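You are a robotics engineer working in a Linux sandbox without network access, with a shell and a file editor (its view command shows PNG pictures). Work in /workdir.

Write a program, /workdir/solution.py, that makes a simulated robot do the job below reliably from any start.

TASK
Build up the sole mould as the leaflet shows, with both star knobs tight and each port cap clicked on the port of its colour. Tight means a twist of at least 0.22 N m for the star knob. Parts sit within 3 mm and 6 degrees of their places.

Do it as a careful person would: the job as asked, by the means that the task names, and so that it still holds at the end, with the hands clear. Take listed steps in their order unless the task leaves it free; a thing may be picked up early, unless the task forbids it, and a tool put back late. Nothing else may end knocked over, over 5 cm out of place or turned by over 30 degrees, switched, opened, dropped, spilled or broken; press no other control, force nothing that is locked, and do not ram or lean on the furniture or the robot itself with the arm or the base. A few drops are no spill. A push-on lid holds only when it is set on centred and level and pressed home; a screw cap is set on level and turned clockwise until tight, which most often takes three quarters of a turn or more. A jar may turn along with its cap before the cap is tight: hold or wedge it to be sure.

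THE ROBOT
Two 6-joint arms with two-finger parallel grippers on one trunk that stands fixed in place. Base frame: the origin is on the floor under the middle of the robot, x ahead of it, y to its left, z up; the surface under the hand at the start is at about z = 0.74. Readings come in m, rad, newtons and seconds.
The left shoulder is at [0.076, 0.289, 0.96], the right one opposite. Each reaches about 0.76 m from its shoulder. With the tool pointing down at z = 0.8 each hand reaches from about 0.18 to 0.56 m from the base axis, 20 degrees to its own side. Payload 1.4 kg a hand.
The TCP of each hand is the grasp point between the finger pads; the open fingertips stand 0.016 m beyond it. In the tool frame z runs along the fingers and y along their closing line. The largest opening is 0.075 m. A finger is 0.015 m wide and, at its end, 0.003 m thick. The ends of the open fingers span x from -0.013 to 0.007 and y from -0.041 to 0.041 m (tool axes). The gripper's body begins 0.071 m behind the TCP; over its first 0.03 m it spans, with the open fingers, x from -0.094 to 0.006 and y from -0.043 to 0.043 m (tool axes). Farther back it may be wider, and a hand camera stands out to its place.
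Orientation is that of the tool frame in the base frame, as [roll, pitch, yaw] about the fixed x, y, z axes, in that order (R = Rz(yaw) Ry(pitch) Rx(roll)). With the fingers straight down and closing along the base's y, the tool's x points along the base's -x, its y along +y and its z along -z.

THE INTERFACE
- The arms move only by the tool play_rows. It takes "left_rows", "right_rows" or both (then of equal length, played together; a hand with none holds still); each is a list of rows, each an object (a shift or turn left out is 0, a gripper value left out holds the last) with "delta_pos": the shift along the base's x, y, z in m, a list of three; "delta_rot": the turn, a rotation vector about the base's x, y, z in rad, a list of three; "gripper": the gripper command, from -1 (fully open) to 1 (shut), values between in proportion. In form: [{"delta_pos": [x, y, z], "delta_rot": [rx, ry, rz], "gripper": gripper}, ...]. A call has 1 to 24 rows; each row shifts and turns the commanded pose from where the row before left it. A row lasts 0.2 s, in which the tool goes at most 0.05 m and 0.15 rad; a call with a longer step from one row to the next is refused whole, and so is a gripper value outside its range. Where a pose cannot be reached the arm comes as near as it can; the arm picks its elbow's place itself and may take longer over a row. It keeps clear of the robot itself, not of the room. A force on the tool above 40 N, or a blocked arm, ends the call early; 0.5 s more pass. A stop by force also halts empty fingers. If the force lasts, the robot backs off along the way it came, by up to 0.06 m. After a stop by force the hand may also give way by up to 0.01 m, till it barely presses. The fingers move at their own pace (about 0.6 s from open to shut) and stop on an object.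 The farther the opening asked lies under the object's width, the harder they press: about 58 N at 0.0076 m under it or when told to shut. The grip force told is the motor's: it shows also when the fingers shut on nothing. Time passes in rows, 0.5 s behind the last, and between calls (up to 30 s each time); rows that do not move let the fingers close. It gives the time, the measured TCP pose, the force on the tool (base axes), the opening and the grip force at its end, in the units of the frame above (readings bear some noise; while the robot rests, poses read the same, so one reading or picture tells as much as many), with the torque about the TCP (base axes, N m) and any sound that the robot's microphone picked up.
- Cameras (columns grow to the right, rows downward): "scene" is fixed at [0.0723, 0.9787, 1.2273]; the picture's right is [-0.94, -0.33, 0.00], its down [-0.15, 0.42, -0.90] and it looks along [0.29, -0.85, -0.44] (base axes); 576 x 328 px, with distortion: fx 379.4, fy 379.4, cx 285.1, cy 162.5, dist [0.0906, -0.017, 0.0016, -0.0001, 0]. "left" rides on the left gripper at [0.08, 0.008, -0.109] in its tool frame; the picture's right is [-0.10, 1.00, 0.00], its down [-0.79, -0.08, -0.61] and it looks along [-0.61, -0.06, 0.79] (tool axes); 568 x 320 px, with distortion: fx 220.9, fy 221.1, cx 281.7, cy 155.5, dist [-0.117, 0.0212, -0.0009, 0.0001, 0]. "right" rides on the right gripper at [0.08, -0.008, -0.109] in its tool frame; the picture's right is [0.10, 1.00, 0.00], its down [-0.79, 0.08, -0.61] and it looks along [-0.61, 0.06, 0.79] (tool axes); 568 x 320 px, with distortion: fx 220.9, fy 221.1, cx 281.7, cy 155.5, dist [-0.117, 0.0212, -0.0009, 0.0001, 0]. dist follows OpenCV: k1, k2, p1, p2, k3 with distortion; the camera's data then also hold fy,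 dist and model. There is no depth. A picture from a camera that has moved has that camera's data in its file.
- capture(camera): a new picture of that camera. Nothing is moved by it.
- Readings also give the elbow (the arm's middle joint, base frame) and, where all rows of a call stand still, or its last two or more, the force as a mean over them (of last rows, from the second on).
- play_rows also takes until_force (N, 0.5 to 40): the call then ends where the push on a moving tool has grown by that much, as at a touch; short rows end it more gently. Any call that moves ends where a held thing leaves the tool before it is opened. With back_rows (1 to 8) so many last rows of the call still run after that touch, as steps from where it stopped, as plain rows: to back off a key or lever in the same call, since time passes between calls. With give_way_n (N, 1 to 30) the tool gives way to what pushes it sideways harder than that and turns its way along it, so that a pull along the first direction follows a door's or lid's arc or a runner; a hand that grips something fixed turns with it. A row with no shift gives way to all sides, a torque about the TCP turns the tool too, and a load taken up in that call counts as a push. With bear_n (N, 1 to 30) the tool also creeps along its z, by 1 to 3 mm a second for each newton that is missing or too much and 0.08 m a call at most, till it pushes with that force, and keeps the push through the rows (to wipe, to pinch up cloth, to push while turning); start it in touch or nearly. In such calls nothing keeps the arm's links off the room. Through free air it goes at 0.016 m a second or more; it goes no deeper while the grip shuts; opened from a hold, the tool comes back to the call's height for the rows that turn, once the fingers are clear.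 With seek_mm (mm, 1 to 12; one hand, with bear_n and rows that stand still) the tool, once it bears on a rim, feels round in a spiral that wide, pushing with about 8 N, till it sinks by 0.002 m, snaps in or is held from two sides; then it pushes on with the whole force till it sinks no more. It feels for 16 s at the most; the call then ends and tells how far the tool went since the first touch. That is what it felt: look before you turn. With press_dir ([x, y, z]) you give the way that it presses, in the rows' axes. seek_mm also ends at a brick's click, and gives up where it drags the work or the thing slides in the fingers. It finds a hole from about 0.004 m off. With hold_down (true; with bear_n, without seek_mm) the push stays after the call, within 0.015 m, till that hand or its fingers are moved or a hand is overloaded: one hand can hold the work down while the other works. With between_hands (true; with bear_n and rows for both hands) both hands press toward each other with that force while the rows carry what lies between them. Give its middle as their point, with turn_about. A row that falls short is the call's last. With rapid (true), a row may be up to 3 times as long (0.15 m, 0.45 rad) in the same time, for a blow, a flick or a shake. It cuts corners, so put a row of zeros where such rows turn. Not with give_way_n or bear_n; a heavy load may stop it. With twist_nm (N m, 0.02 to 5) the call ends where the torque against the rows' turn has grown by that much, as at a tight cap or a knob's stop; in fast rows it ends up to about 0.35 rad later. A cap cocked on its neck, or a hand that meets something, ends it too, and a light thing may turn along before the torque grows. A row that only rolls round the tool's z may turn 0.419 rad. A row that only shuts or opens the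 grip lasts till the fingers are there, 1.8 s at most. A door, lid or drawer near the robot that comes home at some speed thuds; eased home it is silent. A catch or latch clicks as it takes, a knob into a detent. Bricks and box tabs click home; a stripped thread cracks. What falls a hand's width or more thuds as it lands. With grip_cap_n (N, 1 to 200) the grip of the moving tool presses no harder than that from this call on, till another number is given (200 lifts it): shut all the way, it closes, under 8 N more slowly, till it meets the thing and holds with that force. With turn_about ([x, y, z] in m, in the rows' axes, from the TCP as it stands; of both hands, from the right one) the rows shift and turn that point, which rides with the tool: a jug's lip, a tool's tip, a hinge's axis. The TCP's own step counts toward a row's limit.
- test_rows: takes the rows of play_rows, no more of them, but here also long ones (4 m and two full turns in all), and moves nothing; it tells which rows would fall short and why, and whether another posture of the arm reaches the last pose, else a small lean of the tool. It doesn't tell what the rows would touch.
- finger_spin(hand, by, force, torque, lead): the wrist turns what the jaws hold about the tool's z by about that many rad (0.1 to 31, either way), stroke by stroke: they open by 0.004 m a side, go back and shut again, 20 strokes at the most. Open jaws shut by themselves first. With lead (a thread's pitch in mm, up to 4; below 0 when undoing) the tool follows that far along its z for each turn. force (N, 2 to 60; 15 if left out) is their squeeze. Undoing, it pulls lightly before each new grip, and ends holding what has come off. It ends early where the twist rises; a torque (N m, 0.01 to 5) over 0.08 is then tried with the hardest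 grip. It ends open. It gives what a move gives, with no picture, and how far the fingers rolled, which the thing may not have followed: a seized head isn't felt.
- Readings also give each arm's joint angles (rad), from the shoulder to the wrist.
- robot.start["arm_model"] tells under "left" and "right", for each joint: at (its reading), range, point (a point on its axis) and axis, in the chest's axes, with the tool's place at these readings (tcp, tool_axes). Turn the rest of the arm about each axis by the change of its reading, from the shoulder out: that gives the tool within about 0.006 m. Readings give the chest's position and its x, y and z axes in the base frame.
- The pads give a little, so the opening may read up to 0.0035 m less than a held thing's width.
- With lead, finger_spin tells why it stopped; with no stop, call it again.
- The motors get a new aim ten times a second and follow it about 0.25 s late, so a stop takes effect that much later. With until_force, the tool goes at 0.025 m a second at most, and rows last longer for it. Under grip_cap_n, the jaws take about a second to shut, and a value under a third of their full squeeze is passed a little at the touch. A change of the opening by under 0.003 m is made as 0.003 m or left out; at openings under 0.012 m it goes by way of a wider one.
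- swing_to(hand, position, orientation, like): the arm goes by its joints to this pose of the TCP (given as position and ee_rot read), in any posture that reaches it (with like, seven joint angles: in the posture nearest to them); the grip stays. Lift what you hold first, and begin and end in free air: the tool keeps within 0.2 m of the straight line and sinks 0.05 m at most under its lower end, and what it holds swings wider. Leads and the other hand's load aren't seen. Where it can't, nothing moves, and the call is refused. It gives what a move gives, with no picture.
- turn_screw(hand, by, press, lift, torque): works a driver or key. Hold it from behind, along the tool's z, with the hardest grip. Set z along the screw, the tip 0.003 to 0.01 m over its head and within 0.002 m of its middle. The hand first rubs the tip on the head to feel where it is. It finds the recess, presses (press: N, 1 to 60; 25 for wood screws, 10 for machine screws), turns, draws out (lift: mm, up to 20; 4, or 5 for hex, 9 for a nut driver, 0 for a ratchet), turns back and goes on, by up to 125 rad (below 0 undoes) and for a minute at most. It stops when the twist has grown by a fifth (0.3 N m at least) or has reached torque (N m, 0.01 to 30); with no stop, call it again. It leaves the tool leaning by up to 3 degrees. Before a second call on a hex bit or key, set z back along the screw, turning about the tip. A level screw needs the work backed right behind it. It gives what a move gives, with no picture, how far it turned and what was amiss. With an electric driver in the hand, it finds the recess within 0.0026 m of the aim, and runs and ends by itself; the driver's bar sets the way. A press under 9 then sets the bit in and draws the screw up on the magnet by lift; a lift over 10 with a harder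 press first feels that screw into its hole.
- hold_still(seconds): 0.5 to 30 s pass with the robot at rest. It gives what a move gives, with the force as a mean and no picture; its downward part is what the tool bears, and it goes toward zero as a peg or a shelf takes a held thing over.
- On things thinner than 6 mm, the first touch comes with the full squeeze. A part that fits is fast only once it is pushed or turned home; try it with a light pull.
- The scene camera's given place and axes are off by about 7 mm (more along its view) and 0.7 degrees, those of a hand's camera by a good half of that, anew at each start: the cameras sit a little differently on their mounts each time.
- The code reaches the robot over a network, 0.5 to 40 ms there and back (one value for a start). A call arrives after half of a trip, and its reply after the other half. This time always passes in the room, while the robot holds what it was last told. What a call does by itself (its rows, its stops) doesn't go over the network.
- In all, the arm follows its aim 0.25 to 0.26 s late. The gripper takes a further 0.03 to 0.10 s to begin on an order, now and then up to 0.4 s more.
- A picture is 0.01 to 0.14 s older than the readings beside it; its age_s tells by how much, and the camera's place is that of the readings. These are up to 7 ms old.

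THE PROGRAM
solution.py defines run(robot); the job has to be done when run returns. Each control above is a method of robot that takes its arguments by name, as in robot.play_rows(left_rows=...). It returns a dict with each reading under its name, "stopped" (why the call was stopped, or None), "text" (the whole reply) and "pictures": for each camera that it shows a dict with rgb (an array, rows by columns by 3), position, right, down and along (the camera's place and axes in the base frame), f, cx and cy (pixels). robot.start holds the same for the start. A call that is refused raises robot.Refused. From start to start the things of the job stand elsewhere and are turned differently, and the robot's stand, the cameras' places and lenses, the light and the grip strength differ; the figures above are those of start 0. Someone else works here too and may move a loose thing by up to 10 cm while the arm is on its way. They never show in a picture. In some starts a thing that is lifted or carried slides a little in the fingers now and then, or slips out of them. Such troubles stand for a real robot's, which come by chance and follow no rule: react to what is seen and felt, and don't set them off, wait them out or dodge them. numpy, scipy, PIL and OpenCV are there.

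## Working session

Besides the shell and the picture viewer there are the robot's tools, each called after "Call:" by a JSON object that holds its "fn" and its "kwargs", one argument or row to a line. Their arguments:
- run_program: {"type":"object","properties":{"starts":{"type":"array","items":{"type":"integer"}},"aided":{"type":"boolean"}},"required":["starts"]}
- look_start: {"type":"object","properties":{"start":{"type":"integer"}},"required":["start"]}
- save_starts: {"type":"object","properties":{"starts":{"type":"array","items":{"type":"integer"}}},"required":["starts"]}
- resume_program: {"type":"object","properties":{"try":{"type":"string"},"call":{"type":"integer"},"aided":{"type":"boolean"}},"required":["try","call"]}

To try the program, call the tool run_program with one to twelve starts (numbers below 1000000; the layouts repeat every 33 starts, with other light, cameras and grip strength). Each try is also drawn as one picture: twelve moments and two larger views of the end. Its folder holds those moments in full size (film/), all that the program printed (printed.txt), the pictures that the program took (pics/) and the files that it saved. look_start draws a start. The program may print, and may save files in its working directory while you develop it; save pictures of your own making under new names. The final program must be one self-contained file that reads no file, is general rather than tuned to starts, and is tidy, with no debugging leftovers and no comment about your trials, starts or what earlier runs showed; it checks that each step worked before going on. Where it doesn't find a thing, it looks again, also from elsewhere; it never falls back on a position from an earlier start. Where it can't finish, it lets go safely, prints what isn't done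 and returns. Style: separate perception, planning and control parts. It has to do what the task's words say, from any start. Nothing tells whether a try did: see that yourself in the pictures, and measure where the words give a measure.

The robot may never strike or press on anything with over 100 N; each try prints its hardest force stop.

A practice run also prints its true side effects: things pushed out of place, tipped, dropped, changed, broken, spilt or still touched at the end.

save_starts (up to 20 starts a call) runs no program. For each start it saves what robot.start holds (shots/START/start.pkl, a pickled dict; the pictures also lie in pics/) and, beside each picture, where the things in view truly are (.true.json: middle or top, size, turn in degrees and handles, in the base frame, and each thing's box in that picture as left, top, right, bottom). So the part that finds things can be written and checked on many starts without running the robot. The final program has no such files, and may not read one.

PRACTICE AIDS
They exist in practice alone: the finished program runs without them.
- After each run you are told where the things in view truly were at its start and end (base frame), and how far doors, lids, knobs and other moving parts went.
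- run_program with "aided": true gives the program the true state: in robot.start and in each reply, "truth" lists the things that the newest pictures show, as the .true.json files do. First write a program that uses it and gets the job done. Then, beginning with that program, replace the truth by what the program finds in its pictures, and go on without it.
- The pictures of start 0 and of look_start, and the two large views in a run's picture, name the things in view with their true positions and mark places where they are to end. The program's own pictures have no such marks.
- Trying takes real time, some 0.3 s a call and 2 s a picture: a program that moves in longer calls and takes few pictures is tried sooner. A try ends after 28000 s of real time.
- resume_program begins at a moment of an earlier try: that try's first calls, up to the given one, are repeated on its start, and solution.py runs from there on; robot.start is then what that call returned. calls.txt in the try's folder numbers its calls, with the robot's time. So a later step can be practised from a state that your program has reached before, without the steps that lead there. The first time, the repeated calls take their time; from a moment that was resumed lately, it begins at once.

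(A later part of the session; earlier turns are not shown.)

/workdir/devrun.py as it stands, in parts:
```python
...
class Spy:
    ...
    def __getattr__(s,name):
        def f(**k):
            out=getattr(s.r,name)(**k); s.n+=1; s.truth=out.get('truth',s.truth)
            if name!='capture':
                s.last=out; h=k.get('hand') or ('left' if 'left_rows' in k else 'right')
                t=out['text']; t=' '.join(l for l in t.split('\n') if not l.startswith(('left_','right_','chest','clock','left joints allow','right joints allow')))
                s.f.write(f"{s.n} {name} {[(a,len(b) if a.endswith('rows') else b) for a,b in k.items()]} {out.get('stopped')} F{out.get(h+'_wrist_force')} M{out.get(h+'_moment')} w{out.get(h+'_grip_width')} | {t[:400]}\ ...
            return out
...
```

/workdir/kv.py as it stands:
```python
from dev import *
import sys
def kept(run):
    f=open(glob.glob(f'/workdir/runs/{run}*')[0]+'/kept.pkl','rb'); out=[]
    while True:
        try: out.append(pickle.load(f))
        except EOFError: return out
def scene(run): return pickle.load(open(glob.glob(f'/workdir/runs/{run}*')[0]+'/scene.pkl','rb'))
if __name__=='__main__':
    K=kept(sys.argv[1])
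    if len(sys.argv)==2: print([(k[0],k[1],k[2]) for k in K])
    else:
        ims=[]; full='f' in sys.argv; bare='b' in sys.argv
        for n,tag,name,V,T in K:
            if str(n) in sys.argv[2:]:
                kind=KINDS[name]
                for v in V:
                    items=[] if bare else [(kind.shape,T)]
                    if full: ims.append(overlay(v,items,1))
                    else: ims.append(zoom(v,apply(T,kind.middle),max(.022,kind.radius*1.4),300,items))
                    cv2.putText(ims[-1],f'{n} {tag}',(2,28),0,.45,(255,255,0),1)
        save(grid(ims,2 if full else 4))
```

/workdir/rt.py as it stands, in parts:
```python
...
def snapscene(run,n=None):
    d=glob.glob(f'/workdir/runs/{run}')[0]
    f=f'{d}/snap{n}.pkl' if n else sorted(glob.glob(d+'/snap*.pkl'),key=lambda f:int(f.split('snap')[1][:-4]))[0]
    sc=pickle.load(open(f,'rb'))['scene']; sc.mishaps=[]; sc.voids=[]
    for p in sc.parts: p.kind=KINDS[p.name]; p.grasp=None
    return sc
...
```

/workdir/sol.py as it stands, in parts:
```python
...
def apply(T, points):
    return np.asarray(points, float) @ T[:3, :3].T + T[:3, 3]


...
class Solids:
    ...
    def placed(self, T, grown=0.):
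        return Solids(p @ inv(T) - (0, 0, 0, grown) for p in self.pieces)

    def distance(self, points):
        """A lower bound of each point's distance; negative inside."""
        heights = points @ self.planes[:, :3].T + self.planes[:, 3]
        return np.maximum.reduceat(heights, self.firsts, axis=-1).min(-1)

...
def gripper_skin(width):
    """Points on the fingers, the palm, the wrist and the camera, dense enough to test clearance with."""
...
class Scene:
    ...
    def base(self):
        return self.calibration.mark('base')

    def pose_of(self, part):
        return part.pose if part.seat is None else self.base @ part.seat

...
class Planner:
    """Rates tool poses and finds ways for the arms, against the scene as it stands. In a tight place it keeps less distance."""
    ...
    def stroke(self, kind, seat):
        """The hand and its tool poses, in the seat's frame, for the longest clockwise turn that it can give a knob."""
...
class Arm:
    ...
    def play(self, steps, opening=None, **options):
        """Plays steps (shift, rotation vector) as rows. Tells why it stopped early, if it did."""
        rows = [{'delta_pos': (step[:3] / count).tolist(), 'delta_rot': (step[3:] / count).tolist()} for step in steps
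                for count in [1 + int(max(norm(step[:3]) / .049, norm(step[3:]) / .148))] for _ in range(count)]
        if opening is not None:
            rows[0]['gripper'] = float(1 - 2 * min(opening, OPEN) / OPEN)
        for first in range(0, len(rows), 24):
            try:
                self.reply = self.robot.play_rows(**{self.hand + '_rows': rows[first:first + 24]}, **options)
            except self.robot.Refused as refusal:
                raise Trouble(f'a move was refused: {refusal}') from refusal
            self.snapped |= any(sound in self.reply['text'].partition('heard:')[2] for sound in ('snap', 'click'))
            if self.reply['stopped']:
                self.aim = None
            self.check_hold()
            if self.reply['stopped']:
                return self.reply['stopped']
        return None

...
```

View /workdir/v/a.png

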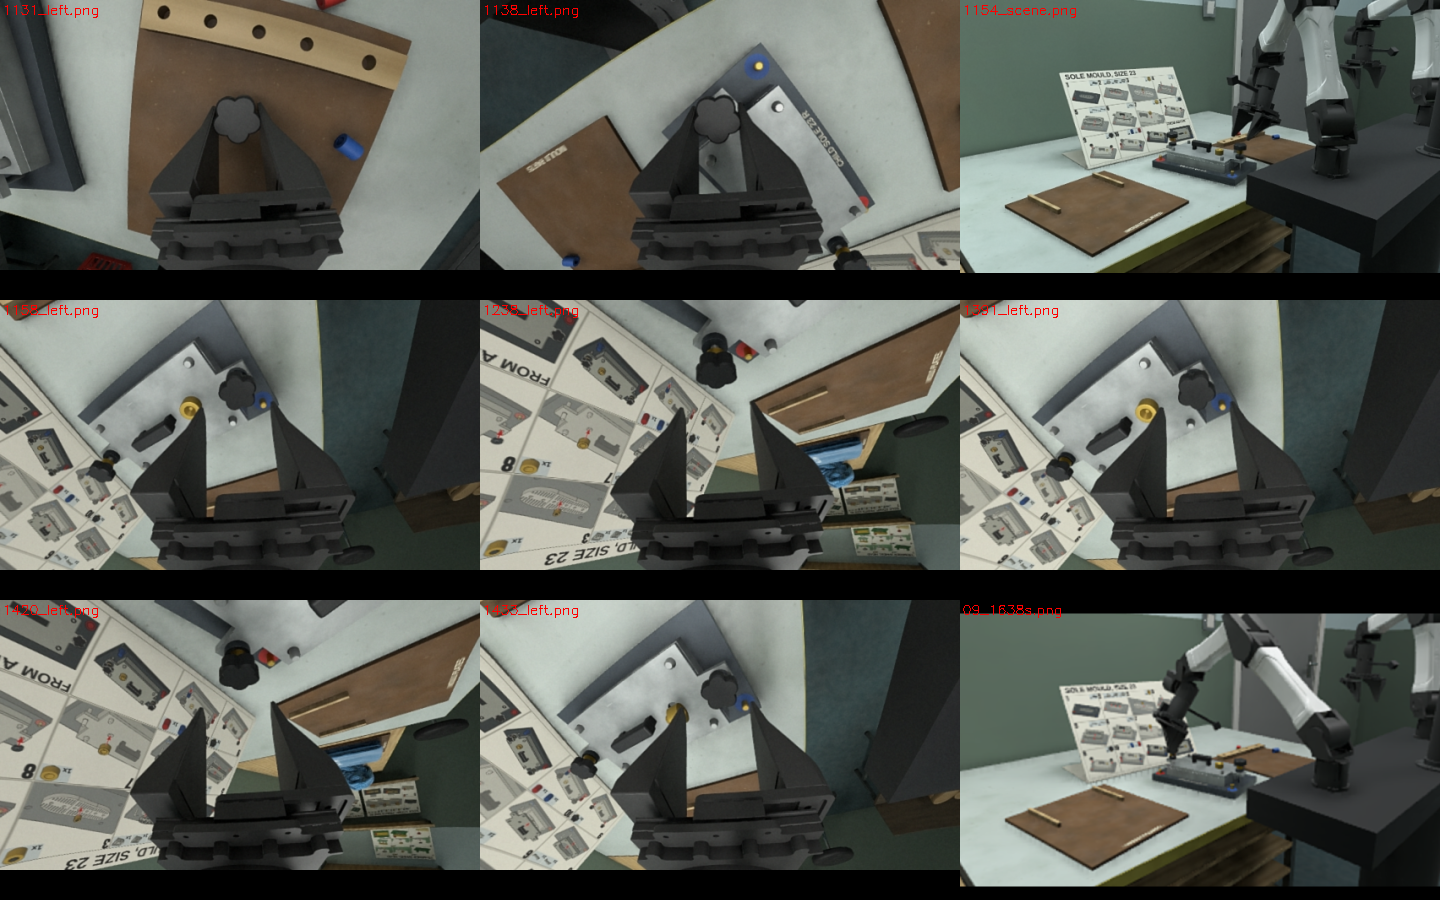

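```bash
cd /workdir && awk '$1>=1339 && $1<=1381' runs/032_start28/texts.txt | sed 's/play_rows//; s/left_rows//; s/the commanded pose is now the measured one//g; s/stopped in row/ROW/g; s/the torque grew by the amount asked//g' | cut -c1-150; cat > y15.py <<'E'
from kv import *
from rt import snapscene
sc=snapscene('032_start28',1389); P=[p for p in sc.parts if p.name=='knob']; sp=[p for p in sc.parts if p.name=='sprue'][0]
S=sp.kind.shape.solids.placed(sc.pose_of(sp))
for p in P:
    h,tools=Planner(sc,p).stroke(p.kind,sc.base@p.seat); W=sc.base@p.seat@tools
    print(p.seat[:3,3]*1e3,h,len(tools),np.arccos(-W[0,2,2])/DEG,[round(S.distance(apply(T,gripper_skin(.052))).min()*1e3) for T in W])
E
python y15.py
```

```text
1340  [('', 3)] None F[-0.8, 1.2, 1.6] M[-0.01, 0.02, -0.07] w0.0516 | 
1341  [('', 1)] None F[0.8, -0.6, 1.1] M[0.0, 0.07, 0.0] w0.0516 | 
1342  [('', 1), ('grip_cap_n', 60)] None F[1.2, -0.3, 0.1] M[0.0, 0.06, 0.01] w0.0324 | 
1343  [('', 24), ('twist_nm', 0.5)] None F[2.3, -0.5, 2.1] M[0.15, 0.07, 0.1] w0.0324 | 
1344  [('', 1)] None F[1.2, -1.5, 0.9] M[0.09, 0.07, 0.01] w0.0324 | 
1345  [('', 1)] None F[0.2, 0.5, 0.0] M[0.0, 0.01, -0.01] w0.0524 | 
1346  [('', 24)] None F[3.4, -0.9, -0.6] M[0.05, 0.05, -0.02] w0.0524 | 
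1347  [('', 1)] None F[-2.5, -1.1, 0.1] M[0.03, -0.06, -0.06] w0.0524 | 
1348  [('', 1)] None F[-0.8, 0.1, -0.1] M[-0.04, 0.02, 0.02] w0.0524 | 
1349  [('', 1)] None F[-1.0, 0.3, 0.0] M[-0.01, 0.0, 0.0] w0.0524 | 
1350  [('', 1)] None F[-1.2, 0.6, -0.5] M[0.01, -0.03, -0.01] w0.0524 | 
1351  [('', 1), ('grip_cap_n', 60)] None F[1.8, -0.5, -0.4] M[0.13, 0.1, -0.02] w0.032 | 
1352  [('', 24), ('twist_nm', 0.5)] None F[0.4, -1.8, 0.9] M[0.31, 0.18, 0.12] w0.032 | 
1353  [('', 1)] None F[-2.1, 0.5, 0.1] M[-0.01, -0.18, -0.03] w0.032 | 
1354  [('', 1)] None F[-1.1, 0.1, -0.6] M[0.04, -0.04, 0.01] w0.052 | 
1355  [('', 24)] None F[3.3, -1.0, -1.5] M[-0.02, -0.01, -0.07] w0.052 | 
1356  [('', 1)] None F[1.4, -0.5, -0.2] M[-0.03, -0.02, -0.03] w0.052 | 
1357  [('', 1)] None F[4.5, -1.6, -0.7] M[0.01, 0.0, -0.02] w0.052 | 
1358  [('', 1)] None F[0.5, 0.7, -0.6] M[0.01, 0.05, -0.02] w0.052 | 
1359  [('', 1), ('grip_cap_n', 60)] None F[0.1, 0.6, 1.0] M[-0.02, 0.01, -0.04] w0.0324 | 
1360  [('', 24), ('twist_nm', 0.5)] ROW 14 (left hand): ;  F[0.0, 0.9, 0.0] M[-0.16, 0.14, -0.02] w0.032 | ROW 14 (left hand): ; 
1361  [('', 1)] None F[0.2, -0.3, 0.1] M[-0.13, 0.04, 0.01] w0.032 | 
1362  [('', 1)] None F[1.7, -0.3, 0.1] M[0.04, 0.0, 0.01] w0.052 | 
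1363  [('', 5)] None F[1.0, 0.2, -0.7] M[0.03, -0.05, 0.01] w0.052 | 
1364  [('', 11)] None F[-9.9, 1.2, -1.9] M[0.03, -0.03, -0.03] w0.052 | 
1365  [('', 1)] None F[-2.1, 0.0, -0.7] M[-0.03, 0.0, -0.02] w0.052 | 
1366  [('', 1)] None F[-3.2, 0.4, 0.6] M[-0.04, 0.02, -0.03] w0.052 | 
1368  [('', 3)] None F[0.5, 0.4, 0.2] M[-0.06, 0.0, 0.0] w0.052 | 
1369  [('', 1)] None F[1.7, -0.9, 0.2] M[0.03, 0.02, 0.0] w0.052 | 
1370  [('', 1)] None F[-1.9, 0.8, 0.5] M[0.01, -0.03, 0.0] w0.052 | 
1371  [('', 1)] None F[-6.7, 1.9, -0.3] M[0.02, -0.04, 0.0] w0.052 | 
1372  [('', 1), ('grip_cap_n', 60)] None F[-2.0, 0.4, 1.1] M[-0.01, -0.11, 0.05] w0.0328 | 
1373  [('', 16), ('twist_nm', 0.5)] ROW 2 (left hand): ;  F[7.7, -0.5, 1.0] M[-0.02, 0.58, 0.08] w0.0328 | ROW 2 (left hand): ; 
1374  [('', 1)] None F[1.8, 0.1, 0.3] M[0.06, 0.26, 0.02] w0.0328 | 
1375  [('', 1)] None F[1.8, 0.1, 0.3] M[-0.01, -0.02, -0.04] w0.0516 | 
1376  [('', 4)] None F[0.3, 0.3, -0.7] M[-0.03, 0.0, 0.01] w0.0516 | 
1377  [('', 5)] None F[3.5, -0.5, -0.8] M[0.05, 0.02, -0.04] w0.0516 | 
1378  [('', 1)] None F[0.3, 0.2, -0.8] M[0.02, 0.02, 0.01] w0.0516 | 
1379  [('', 1)] None F[-0.1, -0.1, -0.5] M[0.01, 0.02, -0.01] w0.0516 | 
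1381  [('', 3)] None F[-1.0, 0.4, 0.7] M[0.03, 0.01, 0.0] w0.0516 | 
[113.    0.   40.7] left 25 0.0 [18, 18, 18, 20, 23, 23, 27, 28, 31, 29, 27, 23, 23, 21, 19, 18, 18, 18, 19, 20, 20, 19, 19, 19, 22]
[-113.     0.    40.5] left 17 29.99999999999999 [82, 63, 59, 59, 59, 59, 59, 59, 59, 59, 59, 69, 85, 84, 84, 89, 94]
```

```bash
cd /workdir; ls; wc -l src/*.py; cat build.sh; cat src/h_job.py
```

```text
__pycache__
b0.pkl
b1_1.pkl
b1_2.2.pkl
b_.py
base_rect.png
build.sh
cal_008_start15.pkl
cal_008_start18.pkl
cal_008_start5.pkl
colours.pkl
dev.py
devrun.py
e1.py
e2.py
e3.py
e4.py
e5.py
e6.py
e7.py
e8.py
ed1.py
ed2.py
ed3.py
ed4.py
ed5.py
ed6.py
ef.py
geo.py
hs.py
hs1.pkl
hs2.pkl
kin.py
kv.py
lg.sh
m1.py
m10.py
m11.py
m12.py
m13.py
m14.py
m15.py
m16.py
m2.py
m3.py
m4.py
m5.py
m6.py
m7.py
m8.py
m9.py
mont.py
nm.sh
pics
plt.py
pv.py
qv.py
rt.py
runs
seq31.pkl
shots
sl.py
sol.py
solution.py
src
src_old1
src_old2
src_old3
src_old4
start0
stub.py
sub.py
t1.py
t2.py
t3.py
t4.py
t5.py
trk.py
u1.py
u2.py
u3.py
u4.py
up.py
v
w1.py
w2.py
w3.py
w4.py
w5.py
w6.py
w7.py
w8.py
w9.py
x1.py
y1.py
y10.py
y11.py
y12.py
y13.py
y14.py
y15.py
y2.py
y3.py
y4.py
y5.py
y6.py
y7.py
y8.py
y9.py
   160 src/a_geometry.py
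   190 src/b_robot.py
   222 src/c_mould.py
   351 src/d_vision.py
   597 src/e_scene.py
   300 src/f_planning.py
   232 src/g_control.py
   544 src/h_job.py
  2596 total
#!/bin/bash
cd /workdir; cat src/*.py > sol.py


# ======================================================================================
# The job
# ======================================================================================

# Tool poses (x, y, z, yaw, tilt) from which each hand surveys the table; the last one is its place of rest.
SURVEY = {
    'right': [(.30, -.22, .90, 0, -15), (.38, -.22, .90, 0, -10), (.46, -.22, .90, 0, 0), (.54, -.20, .90, 0, 18),
              (.48, -.05, .90, 0, 18), (.39, -.05, .90, 0, 0), (.31, -.04, .90, 0, -15), (.32, .07, .94, 30, 12),
              (.40, .04, .92, 100, 10), (.33, .0, .95, 110, 0), (.42, -.12, .92, 90, -10), (.40, -.16, .90, -80, -10),
              (.30, -.44, .95, -30, 0)],
    'left': [(.30, .14, .93, 0, -15), (.40, .14, .93, 0, -3), (.50, .14, .92, 0, 15), (.42, .08, .92, 60, -5),
             (.51, .30, .92, 0, 10), (.40, .30, .96, 0, -4), (.30, .32, .93, 0, -15), (.38, .30, .92, 80, -10),
             (.30, .50, .93, 0, -10), (.39, .50, .93, 0, 0), (.48, .50, .92, 0, 15), (.42, .42, .92, -70, -5),
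             (.34, .30, .93, -60, -10), (.28, .52, .95, 35, 0)],
}
# Where a part is aimed, relative to its seat, in one try after another.
AIMS = np.vstack([np.zeros((2, 2)), circle(0, 0, 1.8, 6)[[0, 3, 1, 4, 2, 5]], circle(0, 0, 3.4, 2)]) * MM
GRAVITY = 9.81
KNOB_PITCH = 1.25 * MM
KNOB_TORQUE = .5     # N m; the leaflet asks for 0.22 at least
CAP_PUSHES = range(6, 39, 4)


def survey_pose(x, y, z, yaw, tilt):
    return tool_pose((x, y, z), yaw * DEG, tilt * DEG)


def show(d):
    return (d * [1e3, 1e3, 1e3, 57.3, 57.3, 57.3]).round(1)


class Lost(Trouble):
    """A part is nowhere to be seen."""


class Job:
    def __init__(self, robot):
        start = robot.start
        calibration = Calibration({hand: Linkage(hand, start['chest position']) for hand in HANDS},
                                  {hand: inv(read_pose(start, hand)) @ picture_pose(start['pictures'][hand]) for hand in HANDS})
        self.scene = Scene(calibration, [step.kind for step in STEPS])
        self.arms = {hand: Arm(robot, hand, calibration) for hand in HANDS}
        self.working, self.to_do = None, list(STEPS)

    def note(self, *words):
        print(*words)

    def keep(self, *things):
        pass

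    # ---- getting about and looking -----------------------------------------------------------

    def survey(self):
        """Pictures the whole table, calibrates the arms from those pictures and finds the parts."""
        views = []
        self.arms['right'].follow([self.arms['right'].linkage.angles(survey_pose(*SURVEY['right'][-1]))])
        for hand, arm in self.arms.items():
            for place in SURVEY[hand]:
                arm.follow([arm.linkage.angles(survey_pose(*place))])
                views.append(arm.look())
        self.scene.calibrate(views)
        self.scene.search(views)
        self.keep('survey', None, views, None)
        for part in self.scene.parts:
            if part.missing:
                self.note('missing', part.name)
                self.follow_hints(part)

    def travel(self, hand, T, opening=None):
        """Takes an arm to a pose over everything, after the other arm has gone to rest."""
        if self.working not in (None, hand):
            self.rest()
        self.working, arm, part = hand, self.arms[hand], self.held_by(hand)
        points = [gripper_skin(round(width, 3)) for width in (arm.width, opening) if width is not None]
        if part:
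            radius, corners = part.kind.radius, part.kind.corners
            inner = grid_points(-radius, radius, -radius, radius, .012, corners[:, 2].min())
            points.append(apply(part.grasp.held, np.vstack([corners, inner[part.kind.shape.solids.distance(inner) < 8 * MM]])))
        for clearance in (CLEARANCE, 4 * CLEARANCE):
            up, onward = Planner(self.scene).way(hand, arm.posture, arm.posture_for(T), np.vstack(points), clearance)
            try:
                if opening is not None and opening > arm.width + 3 * MM and up:
                    arm.follow(up)
                    up = []
                return arm.follow(up + onward, .6 if part or clearance > CLEARANCE else 1., opening)
            except Blocked as trouble:
                self.note(trouble)
                if clearance > CLEARANCE:
                    raise

    def held_by(self, hand):
        return next((part for part in self.scene.parts if part.hand == hand), None)

    def rest(self):
        if self.working:
            self.travel(self.working, survey_pose(*SURVEY[self.working][-1]))
        self.working = None

    def look(self, hand):
        view, part = self.arms[hand].look(), self.held_by(hand)
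        self.scene.locate([view])
        view.base = self.scene.follow(view, part.kind.shape.solids.placed(view.tool @ part.grasp.held, 2 * MM) if part else Solids([]))
        return view

    def close_views(self, point, count, distance, before=(), axis=np.zeros(3)):
        """Adds to some pictures of a place more from near by and from other sides, by choice along an axis."""
        options, views = Planner(self.scene).viewpoints(point, distance), list(before)

        def cost(option):
            strain, hand, T, way = option
            alike = sum(3 * max(0, 1 - norm(way - unit(view.camera[:3, 3] - point))) for view in views)
            return (strain + alike + (np.arccos(way[2]) / DEG - 38) ** 2 / 300 + .5 * (hand != self.working) - 4 * abs(way @ axis)
                    + .1 * norm(self.scene.calibration.angles(hand, T) - self.arms[hand].posture))

        for _ in range(count if options else 0):
            _, hand, T, _ = min(options, key=cost)
            self.travel(hand, T, OPEN)
            views.append(self.look(hand))
        self.scene.locate(views)
        return views

    def overview(self):
        views = []
        for hand in sorted(HANDS, key=lambda hand: hand != self.working):
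            for place in SURVEY[hand]:
                self.travel(hand, survey_pose(*place), OPEN)
                views.append(self.look(hand))
        self.scene.locate(views)
        return views

    # ---- finding a part ------------------------------------------------------------------------

    def inspect(self, part, spot, yaw=None):
        """Looks closely for a part at a spot, and takes its pose from there. Tells whether it is there."""
        kind, scene, expected, views, axis = part.kind, self.scene, part.pose, [], np.zeros(3)
        for count in (2, 1, 1):
            views = self.close_views(spot, count, max(.175, 2 * kind.radius), views, axis)
            finds = [scene.examine(views, part, spot, yaw if kind.symmetry == 1 else None, Relief(scene.fixtures()))]
            if expected is not None:
                finds.append(scene.confirm(views, part, expected, doubt_about(expected, kind.middle, (2, 2, .5), (1, 1, 2))))
            finds = [find for find in finds if find and not scene.taken(kind, find.pose, part)]
            find = max(finds, key=lambda find: find.score, default=None)
            self.note('  inspect', part.name, [f'{f.share:.2f}' for f in finds], find and
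                      f'paint {find.paint:.2f} ends {find.ends:.1f} lean {lean_of(find.pose) / DEG:.0f} {(apply(find.pose, kind.middle) - spot) * 1e3}')
            self.keep('inspect', part.name, views, find.pose if find else shift(*spot))
            if not find or not kind.accepts(find, -.15) or kind.accepts(find, .05) and (not kind.ends or find.ends > .7):
                break
            axis = find.pose[:3, 2] * bool(kind.ends)
        part.pose = None
        if find and kind.accepts(find):
            part.lay(find.pose)
        for other in list(scene.gone(views)):
            if other is not part:
                self.note('  gone', other.name)
                other.pose = None
        return part.loose

    def follow_hints(self, part):
        hints = self.scene.hints.get(part.name, [])
        while hints:
            if self.inspect(part, *hints.pop(0)):
                return True
        return False

    def locate(self, part, step):
        """Finds where a part is now: where it was last, on its seat, near its last place, or anywhere on the table."""
        scene = self.scene

        def check():
            return part.loose and self.inspect(part, part.spot, yaw_of(part.pose)) or self.follow_hints(part)

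        by_seat = part.spot is not None and norm((part.spot - apply(scene.base @ step.seat, part.kind.middle))[:2]) < 15 * MM
        if by_seat and step.kind != 'knob':
            height = self.view_seat(part, step, step.seat)
            if height is not None:
                if not step.fastened:
                    self.check_seat(part, step, step.seat, height)
                return
        if check():
            return
        for distance in (.22, .28) if part.spot is not None else ():
            (x, y, _), reach = part.spot, .65 * distance
            views = self.close_views(part.spot, 4, distance)
            self.keep('near', part.name, views, shift(*part.spot))
            scene.search(views, (x - reach, x + reach, y - reach, y + reach), part)
            if check():
                return
        for _ in range(2):
            views = self.overview()
            self.keep('overview', part.name, views, None)
            scene.search(views, wanted=part)
            if check():
                return
            scene.voids.clear()
        raise Lost(f'the {part.name} is not to be seen')

    # ---- taking and setting down -----------------------------------------------------------------

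    def grip(self, part, hand, T, grasp):
        arm, kind = self.arms[hand], part.kind
        self.travel(hand, shift(z=HOVER) @ T @ grasp.tool, grasp.opening)
        view = self.look(hand)
        find = self.scene.confirm([view], part, T, doubt_about(T, kind.middle, (1, 1, .3), (.3, .3, 1)))
        self.note('  before', f'{find.share:.2f} paint {find.paint:.2f}', show(difference(find.pose, T)))
        self.keep('before', part.name, [view], find.pose)
        if not kind.accepts(find, -.12) and find.share < .75:
            raise Trouble(f'the {part.name} is no longer there')
        goal = find.pose @ grasp.tool
        arm.line(shift(z=14 * MM) @ goal)
        arm.line(shift(z=3 * MM) @ goal, 5 * MM)
        arm.settle(goal, .7 * MM)
        self.note('  at grasp', show(difference(goal, arm.tool)))
        held = inv(arm.tool) @ find.pose
        if norm(difference(goal, arm.tool)[:3]) > 4 * MM or not -6 * MM < arm.close() - grasp.width < 5 * MM:
            self.note('  missed', arm.width)
            self.scene.mishaps.append(goal)
            self.scene.voids += [apply(find.pose, kind.middle)] * (arm.width < 3 * MM)
            arm.open(grasp.opening)
            arm.line(shift(z=HOVER) @ goal)
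            raise Trouble(f'the fingers missed the {part.name}')
        self.note('  width', arm.width, grasp.width)
        part.hand, part.grasp = hand, grasp._replace(tool=inv(shift(y=-(held @ grasp.contact)[1, 3]) @ held))
        part.down = -arm.tool[2, :3]
        arm.hold(kind.mass)

    def pick_up(self, part):
        arm = self.arms[part.hand]
        arm.bear(shift(z=HOVER) @ arm.tool, -part.kind.mass * GRAVITY, stride=8 * MM)
        self.check_grasp(part, (1, .5, .5), (1.5, 2, 3))

    def check_grasp(self, part, mm=(.5, .3, .5), degrees=(.5, 1, 1)):
        """Looks how a part sits between the fingers. Gives the base's pose as the same picture shows it.

        What looks like a slide has to show against a second background too.
        """
        arm, views, doubt = self.arms[part.hand], [self.look(part.hand)], spread(np.array(mm), np.array(degrees))
        steady, slid = self.scene.in_hand(views, part, doubt)
        if slid and not part.kind.mass:
            T = arm.tool
            arm.lift(20 * MM)
            views.append(self.look(part.hand))
            arm.line(T, 7 * MM)
            steady, slid = self.scene.in_hand(views, part, doubt)
        find, view = slid or steady, views[0]
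        self.note('  in hand', len(views), 'SLID' if slid else '', f'{find.share:.2f} p{find.paint:.2f} e{find.ends:.1f}', show(difference(find.pose @ part.grasp.contact, part.grasp.held @ part.grasp.contact)),
                  'base', None if view.base is None else show(difference(view.base, self.scene.base))[:3])
        self.keep('hand', part.name, views, view.tool @ find.pose)
        part.grasp, part.down = part.grasp._replace(tool=inv(find.pose)), -view.tool[2, :3]
        return self.scene.base if view.base is None else view.base

    def correct_grasp(self, part, rise):
        """Takes note that a held part is higher than it looks: it is nearer to the camera, along the same ray."""
        tool, T = self.arms[part.hand].tool, self.held_pose(part)
        ray = apply(T, part.kind.middle) - (tool @ self.scene.calibration.mount(part.hand))[:3, 3]
        part.grasp = part.grasp._replace(tool=inv(shift(*ray * rise / min(ray[2], -.6 * norm(ray))) @ T) @ tool)

    def held_pose(self, part):
        return self.arms[part.hand].tool @ part.grasp.held

    def let_go(self, part):
        """Takes the strain out of the arm, opens the fingers and lifts them clear."""
        arm = self.arms[part.hand]
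        arm.bear(arm.tool, part.kind.mass * GRAVITY)
        part.lay(self.held_pose(part))
        part.hand = None
        arm.open(min(part.grasp.opening, part.grasp.width + 14 * MM))
        arm.line(shift(z=HOVER) @ arm.tool, 10 * MM)

    def set_down(self, part, T):
        arm, kind = self.arms[part.hand], part.kind
        self.travel(part.hand, shift(z=25 * MM) @ T @ part.grasp.tool)
        self.check_grasp(part)
        arm.line(shift(z=7 * MM) @ T @ part.grasp.tool)
        arm.lower(T @ part.grasp.tool, apply(T, kind.middle), lambda height: 0)
        self.let_go(part)
        pitch = min(kind.rests, key=lambda pitch: abs(pitch - lean_of(T)))
        part.lay(kind.resting(*part.spot[:2], apply(T, kind.corners)[:, 2].min(),
                              np.arctan2(-T[1, 2], -T[0, 2]) if np.sin(pitch) > .1 else yaw_of(T), pitch))

    def set_aside(self, part):
        self.set_down(part, Route(Planner(self.scene, part), part).aside(part.hand, part.grasp))

    def set_below(self, part):
        T = self.held_pose(part)
        corners = apply(T, part.kind.corners)
        T = shift(z=(self.scene.relief().at(corners) - corners[:, 2]).max()) @ T
        self.arms[part.hand].lower(T @ part.grasp.tool, apply(T, part.kind.middle), lambda height: 0)
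        self.let_go(part)

    def free_hand(self, part):
        """Puts a part on a free spot, or else on whatever lies below. If it has slipped out, takes note of where that was."""
        arm = self.arms[part.hand]
        for way in (self.set_aside, self.set_aside, self.set_below):
            if part.hand and arm.holds:
                with contextlib.suppress(Trouble):
                    way(part)
        if part.hand:
            spot = apply(self.held_pose(part), part.kind.middle)
            part.pose, part.hand, part.spot = None, None, np.r_[spot[:2], self.scene.relief().at(spot) + .01]
            arm.open(arm.width + 12 * MM)
            arm.lift(20 * MM)

    # ---- fitting a part ----------------------------------------------------------------------------

    def insert(self, part, step, seat):
        """Brings a held part onto its seat, given in the base's frame. Tells whether it went there."""
        arm, scene, heavy = self.arms[part.hand], self.scene, part.kind.mass > 0
        self.travel(part.hand, shift(z=step.hover) @ scene.base @ seat @ part.grasp.tool)
        self.check_grasp(part)
        entered = 0
        for aim in AIMS:
            arm.line(shift(z=step.entry + 8 * MM) @ scene.base @ seat @ part.grasp.tool, 5 * MM)
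            seen = self.check_grasp(part) @ seat
            T = shift(*apply(turn(2, yaw_of(arm.tool)), (*aim, 0))) @ seen
            above = shift(z=step.entry + 2.5 * MM) @ T @ part.grasp.tool
            if arm.settle(above, .4 * MM, 4) > 4 * MM:
                self.note('  stuck over seat', show(difference(arm.tool, above)))
                break
            self.note('  over seat', show(difference(self.held_pose(part), shift(z=step.entry) @ T)))
            arm.snapped = False
            height = arm.lower(T @ part.grasp.tool, apply(T, part.kind.middle), lambda height: 0 if height < 0 else 2 if heavy else 4,
                               step.engaged - 2 * MM if heavy else step.release or -np.inf)
            if part.name == 'knob':
                fitted = self.start_thread(part, shift(z=height) @ T)
            elif part.name.endswith('cap'):
                fitted = height < step.engaged and self.click_on(part, T)
            else:
                fitted = height < step.engaged and (not heavy or self.work_down(part, step, seen))
            self.note('  fitted', fitted, round(height * 1e3, 1))
            if fitted:
                return True
            arm.bear(shift(z=step.entry + 5 * MM) @ T @ part.grasp.tool, stride=5 * MM)
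            entered += height < step.engaged
            if entered > 2:
                break
            if height > step.engaged and not heavy and 3 * MM < abs(step.entry - MM - height) < 8 * MM:
                self.note('  corrected')
                self.correct_grasp(part, .7 * (step.entry - MM - height))
        arm.bear(shift(z=step.hover) @ scene.base @ seat @ part.grasp.tool, stride=5 * MM)
        scene.mishaps.append(scene.base @ seat @ part.grasp.tool)
        return False

    def work_down(self, part, step, T):
        """Takes a ring or the plate down its pins; a ring is kept to the outside. Tells whether it lies flat on its seat."""
        arm, outward = self.arms[part.hand], T[:3, 1] * np.sign(step.seat[1, 3])
        for _ in range(4):
            arm.stir(T @ part.grasp.tool, apply(T, part.kind.middle), 2 * outward)
            self.check_grasp(part)
            held = self.held_pose(part)
            height = (apply(held, part.kind.middle) - apply(T, part.kind.middle))[2]
            self.note('  worked down', round(height * 1e3, 1), show(difference(held, T)))
            if height < 2.5 * MM and lean_of(held) < 1.8 * DEG:
                return True
            arm.bear(shift(z=min(height + 10 * MM, step.engaged - 3 * MM)) @ T @ part.grasp.tool)
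        return False

    def click_on(self, part, T):
        """Pushes a cap home until it is heard to snap. Tells whether it is fast."""
        arm, at = self.arms[part.hand], apply(T, part.kind.middle)
        for push in CAP_PUSHES:
            if arm.snapped or arm.bear(shift(z=-MM) @ T @ part.grasp.tool, push, at):
                break
            self.note(f'    push {push}', arm.snapped, arm.reply[part.hand + '_wrist_force'], show(difference(self.held_pose(part), T)))
        return arm.snapped or arm.is_held_down()

    def start_thread(self, part, T):
        """Turns a knob that stands on its stud, and tells by a light pull whether the thread has taken."""
        arm = self.arms[part.hand]
        arm.sweep([T @ shift(z=-2 * MM) @ turn(2, -angle) @ part.grasp.tool for angle in np.arange(STROKE_STEP, FIRST_TURN, STROKE_STEP)], 3.)
        return arm.is_held_down()

    def press(self, part, seat, height):
        """Pushes a part that stands too high down with the fingertips."""
        top = apply(self.scene.base @ seat, (0, 0, part.kind.corners[:, 2].max()))
        hand, T = Planner(self.scene, part).poke(top, part.kind.bore)
        arm = self.arms[hand]
        self.travel(hand, shift(z=height + 25 * MM) @ T, part.kind.bore)
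        self.look(hand)
        arm.line(shift(z=height + 6 * MM) @ T, 5 * MM)
        arm.settle(shift(z=height + 4 * MM) @ T)
        arm.lower(T, top, lambda height: 10 * (height > 0))
        arm.bear(shift(z=25 * MM) @ T, stride=8 * MM)

    def view_seat(self, part, step, seat):
        """Looks from several sides for a part on or over its seat. Gives its height there, or None."""
        kind, scene = part.kind, self.scene
        part.lay(shift(z=step.entry) @ scene.base @ seat)
        views = [self.look(self.working)]
        for count, least in zip((1, 2), (.4, .25) if kind.paint == 'steel' else (.6, .45)):
            views = self.close_views(apply(scene.base @ seat, kind.middle), count, max(.175, 2 * kind.radius), views)
            find, height = scene.on_seat(views, part, seat, step.entry + 4 * MM)
            self.note('  on seat', len(views), f'{find.share:.2f} paint {find.paint:.2f} ends {find.ends:.1f} height {height * 1e3:.1f}')
            self.keep('seated', part.name, views, find.pose)
            if find.share > least and height < step.play:
                break
        if find.share < (least if height < step.play else .45) or find.ends < -.7:
            return None
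        part.lay(find.pose)
        return height

    def check_seat(self, part, step, seat, height):
        """Takes a part that was seen at some height over its seat for seated, if need be after pressing it home."""
        for _ in range(0 if part.kind.mass else 2):
            if height is not None and height > step.play:
                self.press(part, seat, height)
                height = self.view_seat(part, step, seat)
        if height is not None and height < step.play:
            part.seat = seat

    def choose(self, step):
        """Of several like parts, the one that lies as far to the left as this seat does among theirs."""
        parts = [p for p in self.scene.parts if p.name == step.kind and p.seat is None]
        seats = sorted([s for s in STEPS if s.kind == step.kind][-len(parts):], key=lambda s: (self.scene.base @ s.seat)[1, 3])
        parts.sort(key=lambda p: 0 if p.spot is None else p.spot[1])
        return next(part for part, other in zip(parts, seats) if other is step)

    def carry(self, part, step):
        """Takes a part one stage on its way: onto its seat, or to a spot where it can be taken better."""
        for tight in (False, True):
            route = Route(Planner(self.scene, part, tight), part, step)
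            cost, hand, T, grasp = route.pick()
            if np.isfinite(cost):
                break
        else:
            raise Trouble(f'no way to take the {part.name} to its seat')
        self.note(part.name, hand, f'tight {tight} cost {cost:.1f} tilt {np.arccos(-(T @ grasp.tool)[2, 2]) / DEG:.0f} touch {grasp.touch * 1e3}')
        self.grip(part, hand, T, grasp)
        offset = difference(T, self.scene.base @ step.seat)[:3]
        if step.fastened and norm(offset[:2]) < 5 * MM and offset[2] < step.entry + 4 * MM and self.arms[hand].is_held_down():
            return self.leave_fastened(part, step, np.clip(offset[2], 0, step.entry))
        self.pick_up(part)
        at_seat, T = route.put(hand, part.grasp)
        if not at_seat:
            return self.set_down(part, T)
        seat = step.seat @ inv(route.seat) @ T
        if not self.insert(part, step, seat):
            raise Trouble(f'the {part.name} does not go in')
        if part.name == 'knob':
            return self.leave_fastened(part, step, step.entry)
        self.let_go(part)
        return self.check_seat(part, step, seat, self.view_seat(part, step, seat))

    def leave_fastened(self, part, step, height):
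        """Lets go of a part that has held against a pull. A knob may be that high up its stud."""
        self.let_go(part)
        part.seat = shift(z=height * (part.name == 'knob')) @ step.seat

    def install(self, part, step):
        """Seats a part, in as many stages and tries as it takes."""
        self.scene.mishaps, self.scene.voids = [], []
        for _ in range(12):
            try:
                if part.hand:
                    self.free_hand(part)
                self.locate(part, step)
                if part.seat is None:
                    self.carry(part, step)
            except Lost:
                raise
            except Trouble as trouble:
                self.note(trouble)
            if part.seat is not None:
                return
        raise Trouble(f'the {part.name} does not go onto its seat')

    # ---- clamping ----------------------------------------------------------------------------------

    def turn_knob(self, part, most):
        """Turns a knob clockwise, stroke by stroke, by an angle or until it is tight. Tells whether it is tight."""
        hand, tools = Planner(self.scene, part).stroke(part.kind, self.scene.base @ part.seat)
        arm, opening, tight = self.arms[hand], part.kind.grips[0][1] + GAP, False
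        self.travel(hand, shift(z=HOVER) @ self.scene.base @ part.seat @ tools[0], opening)
        seen = self.look(hand).base
        base = self.scene.base if seen is None else seen
        while most > 0 and not tight:
            stroke = base @ part.seat @ tools[:2 + int(most / STROKE_STEP)]
            arm.line(shift(z=3 * MM) @ stroke[0])
            arm.settle(stroke[0], .7 * MM)
            if abs(arm.close() - part.kind.grips[0][1]) > 6 * MM:
                arm.open(opening)
                break
            turned, tight = arm.twist(stroke[1:], KNOB_TORQUE)
            self.note('  stroke', round(turned / DEG), tight, arm.width, arm.reply[hand + '_moment'][2])
            most -= max(turned, STROKE_STEP)
            part.seat = shift(z=-turned / (2 * np.pi) * KNOB_PITCH) @ part.seat
            arm.bear(arm.tool)
            arm.open(opening)
            if most > 0 and not tight:
                arm.follow([arm.posture_for(shift(z=3 * MM) @ T) for T in stroke[::-1]])
        arm.line(shift(z=HOVER) @ arm.tool, 10 * MM)
        return tight

    def screw_down(self, part, step, turns=None):
        """Gives a knob some turns, or else makes it tight on its collar. After a failure it is looked at and tried anew."""
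        for _ in range(4):
            with contextlib.suppress(Trouble):
                tight = self.turn_knob(part, 2 * np.pi * (turns or 8))
                height = part.seat[2, 3] - step.seat[2, 3]
                self.note('knob', tight, round(height * 1e3, 1))
                if (height < step.entry - (turns - 1) * KNOB_PITCH) if turns else tight and height < step.play:
                    return
            part.lay(self.scene.pose_of(part))
            part.seat = None
            self.install(part, step)
        raise Trouble('a knob does not get tight')

    def clamp(self, first, second):
        """Tightens the knobs, each given with its step, in turn. One is run down first, or the other would lever the plate up."""
        self.screw_down(*second, turns=4.5)
        for knob in (first, second, first, second):
            self.screw_down(*knob)

    # ---- the whole job -------------------------------------------------------------------------------

    def build(self):
        self.survey()
        while self.to_do:
            done = []
            for step in [step for step in self.to_do if step.kind == self.to_do[0].kind]:
                done.append((self.choose(step), step))
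                self.install(*done[-1])
            if self.to_do[0].kind == 'knob':
                self.clamp(*done)
            del self.to_do[:len(done)]

    def stand_clear(self):
        for part in self.scene.parts:
            if part.hand:
                self.free_hand(part)
        if self.working:
            self.arms[self.working].open(self.arms[self.working].width + 10 * MM)
        self.rest()


def run(robot):
    job = Job(robot)
    for stage in (job.build, job.stand_clear):
        try:
            stage()
        except Trouble as trouble:
            print(f'Stopped: {trouble}.')
    print('Not done: ' + ', '.join(step.kind for step in job.to_do) if job.to_do else 'The mould is built up.')
```

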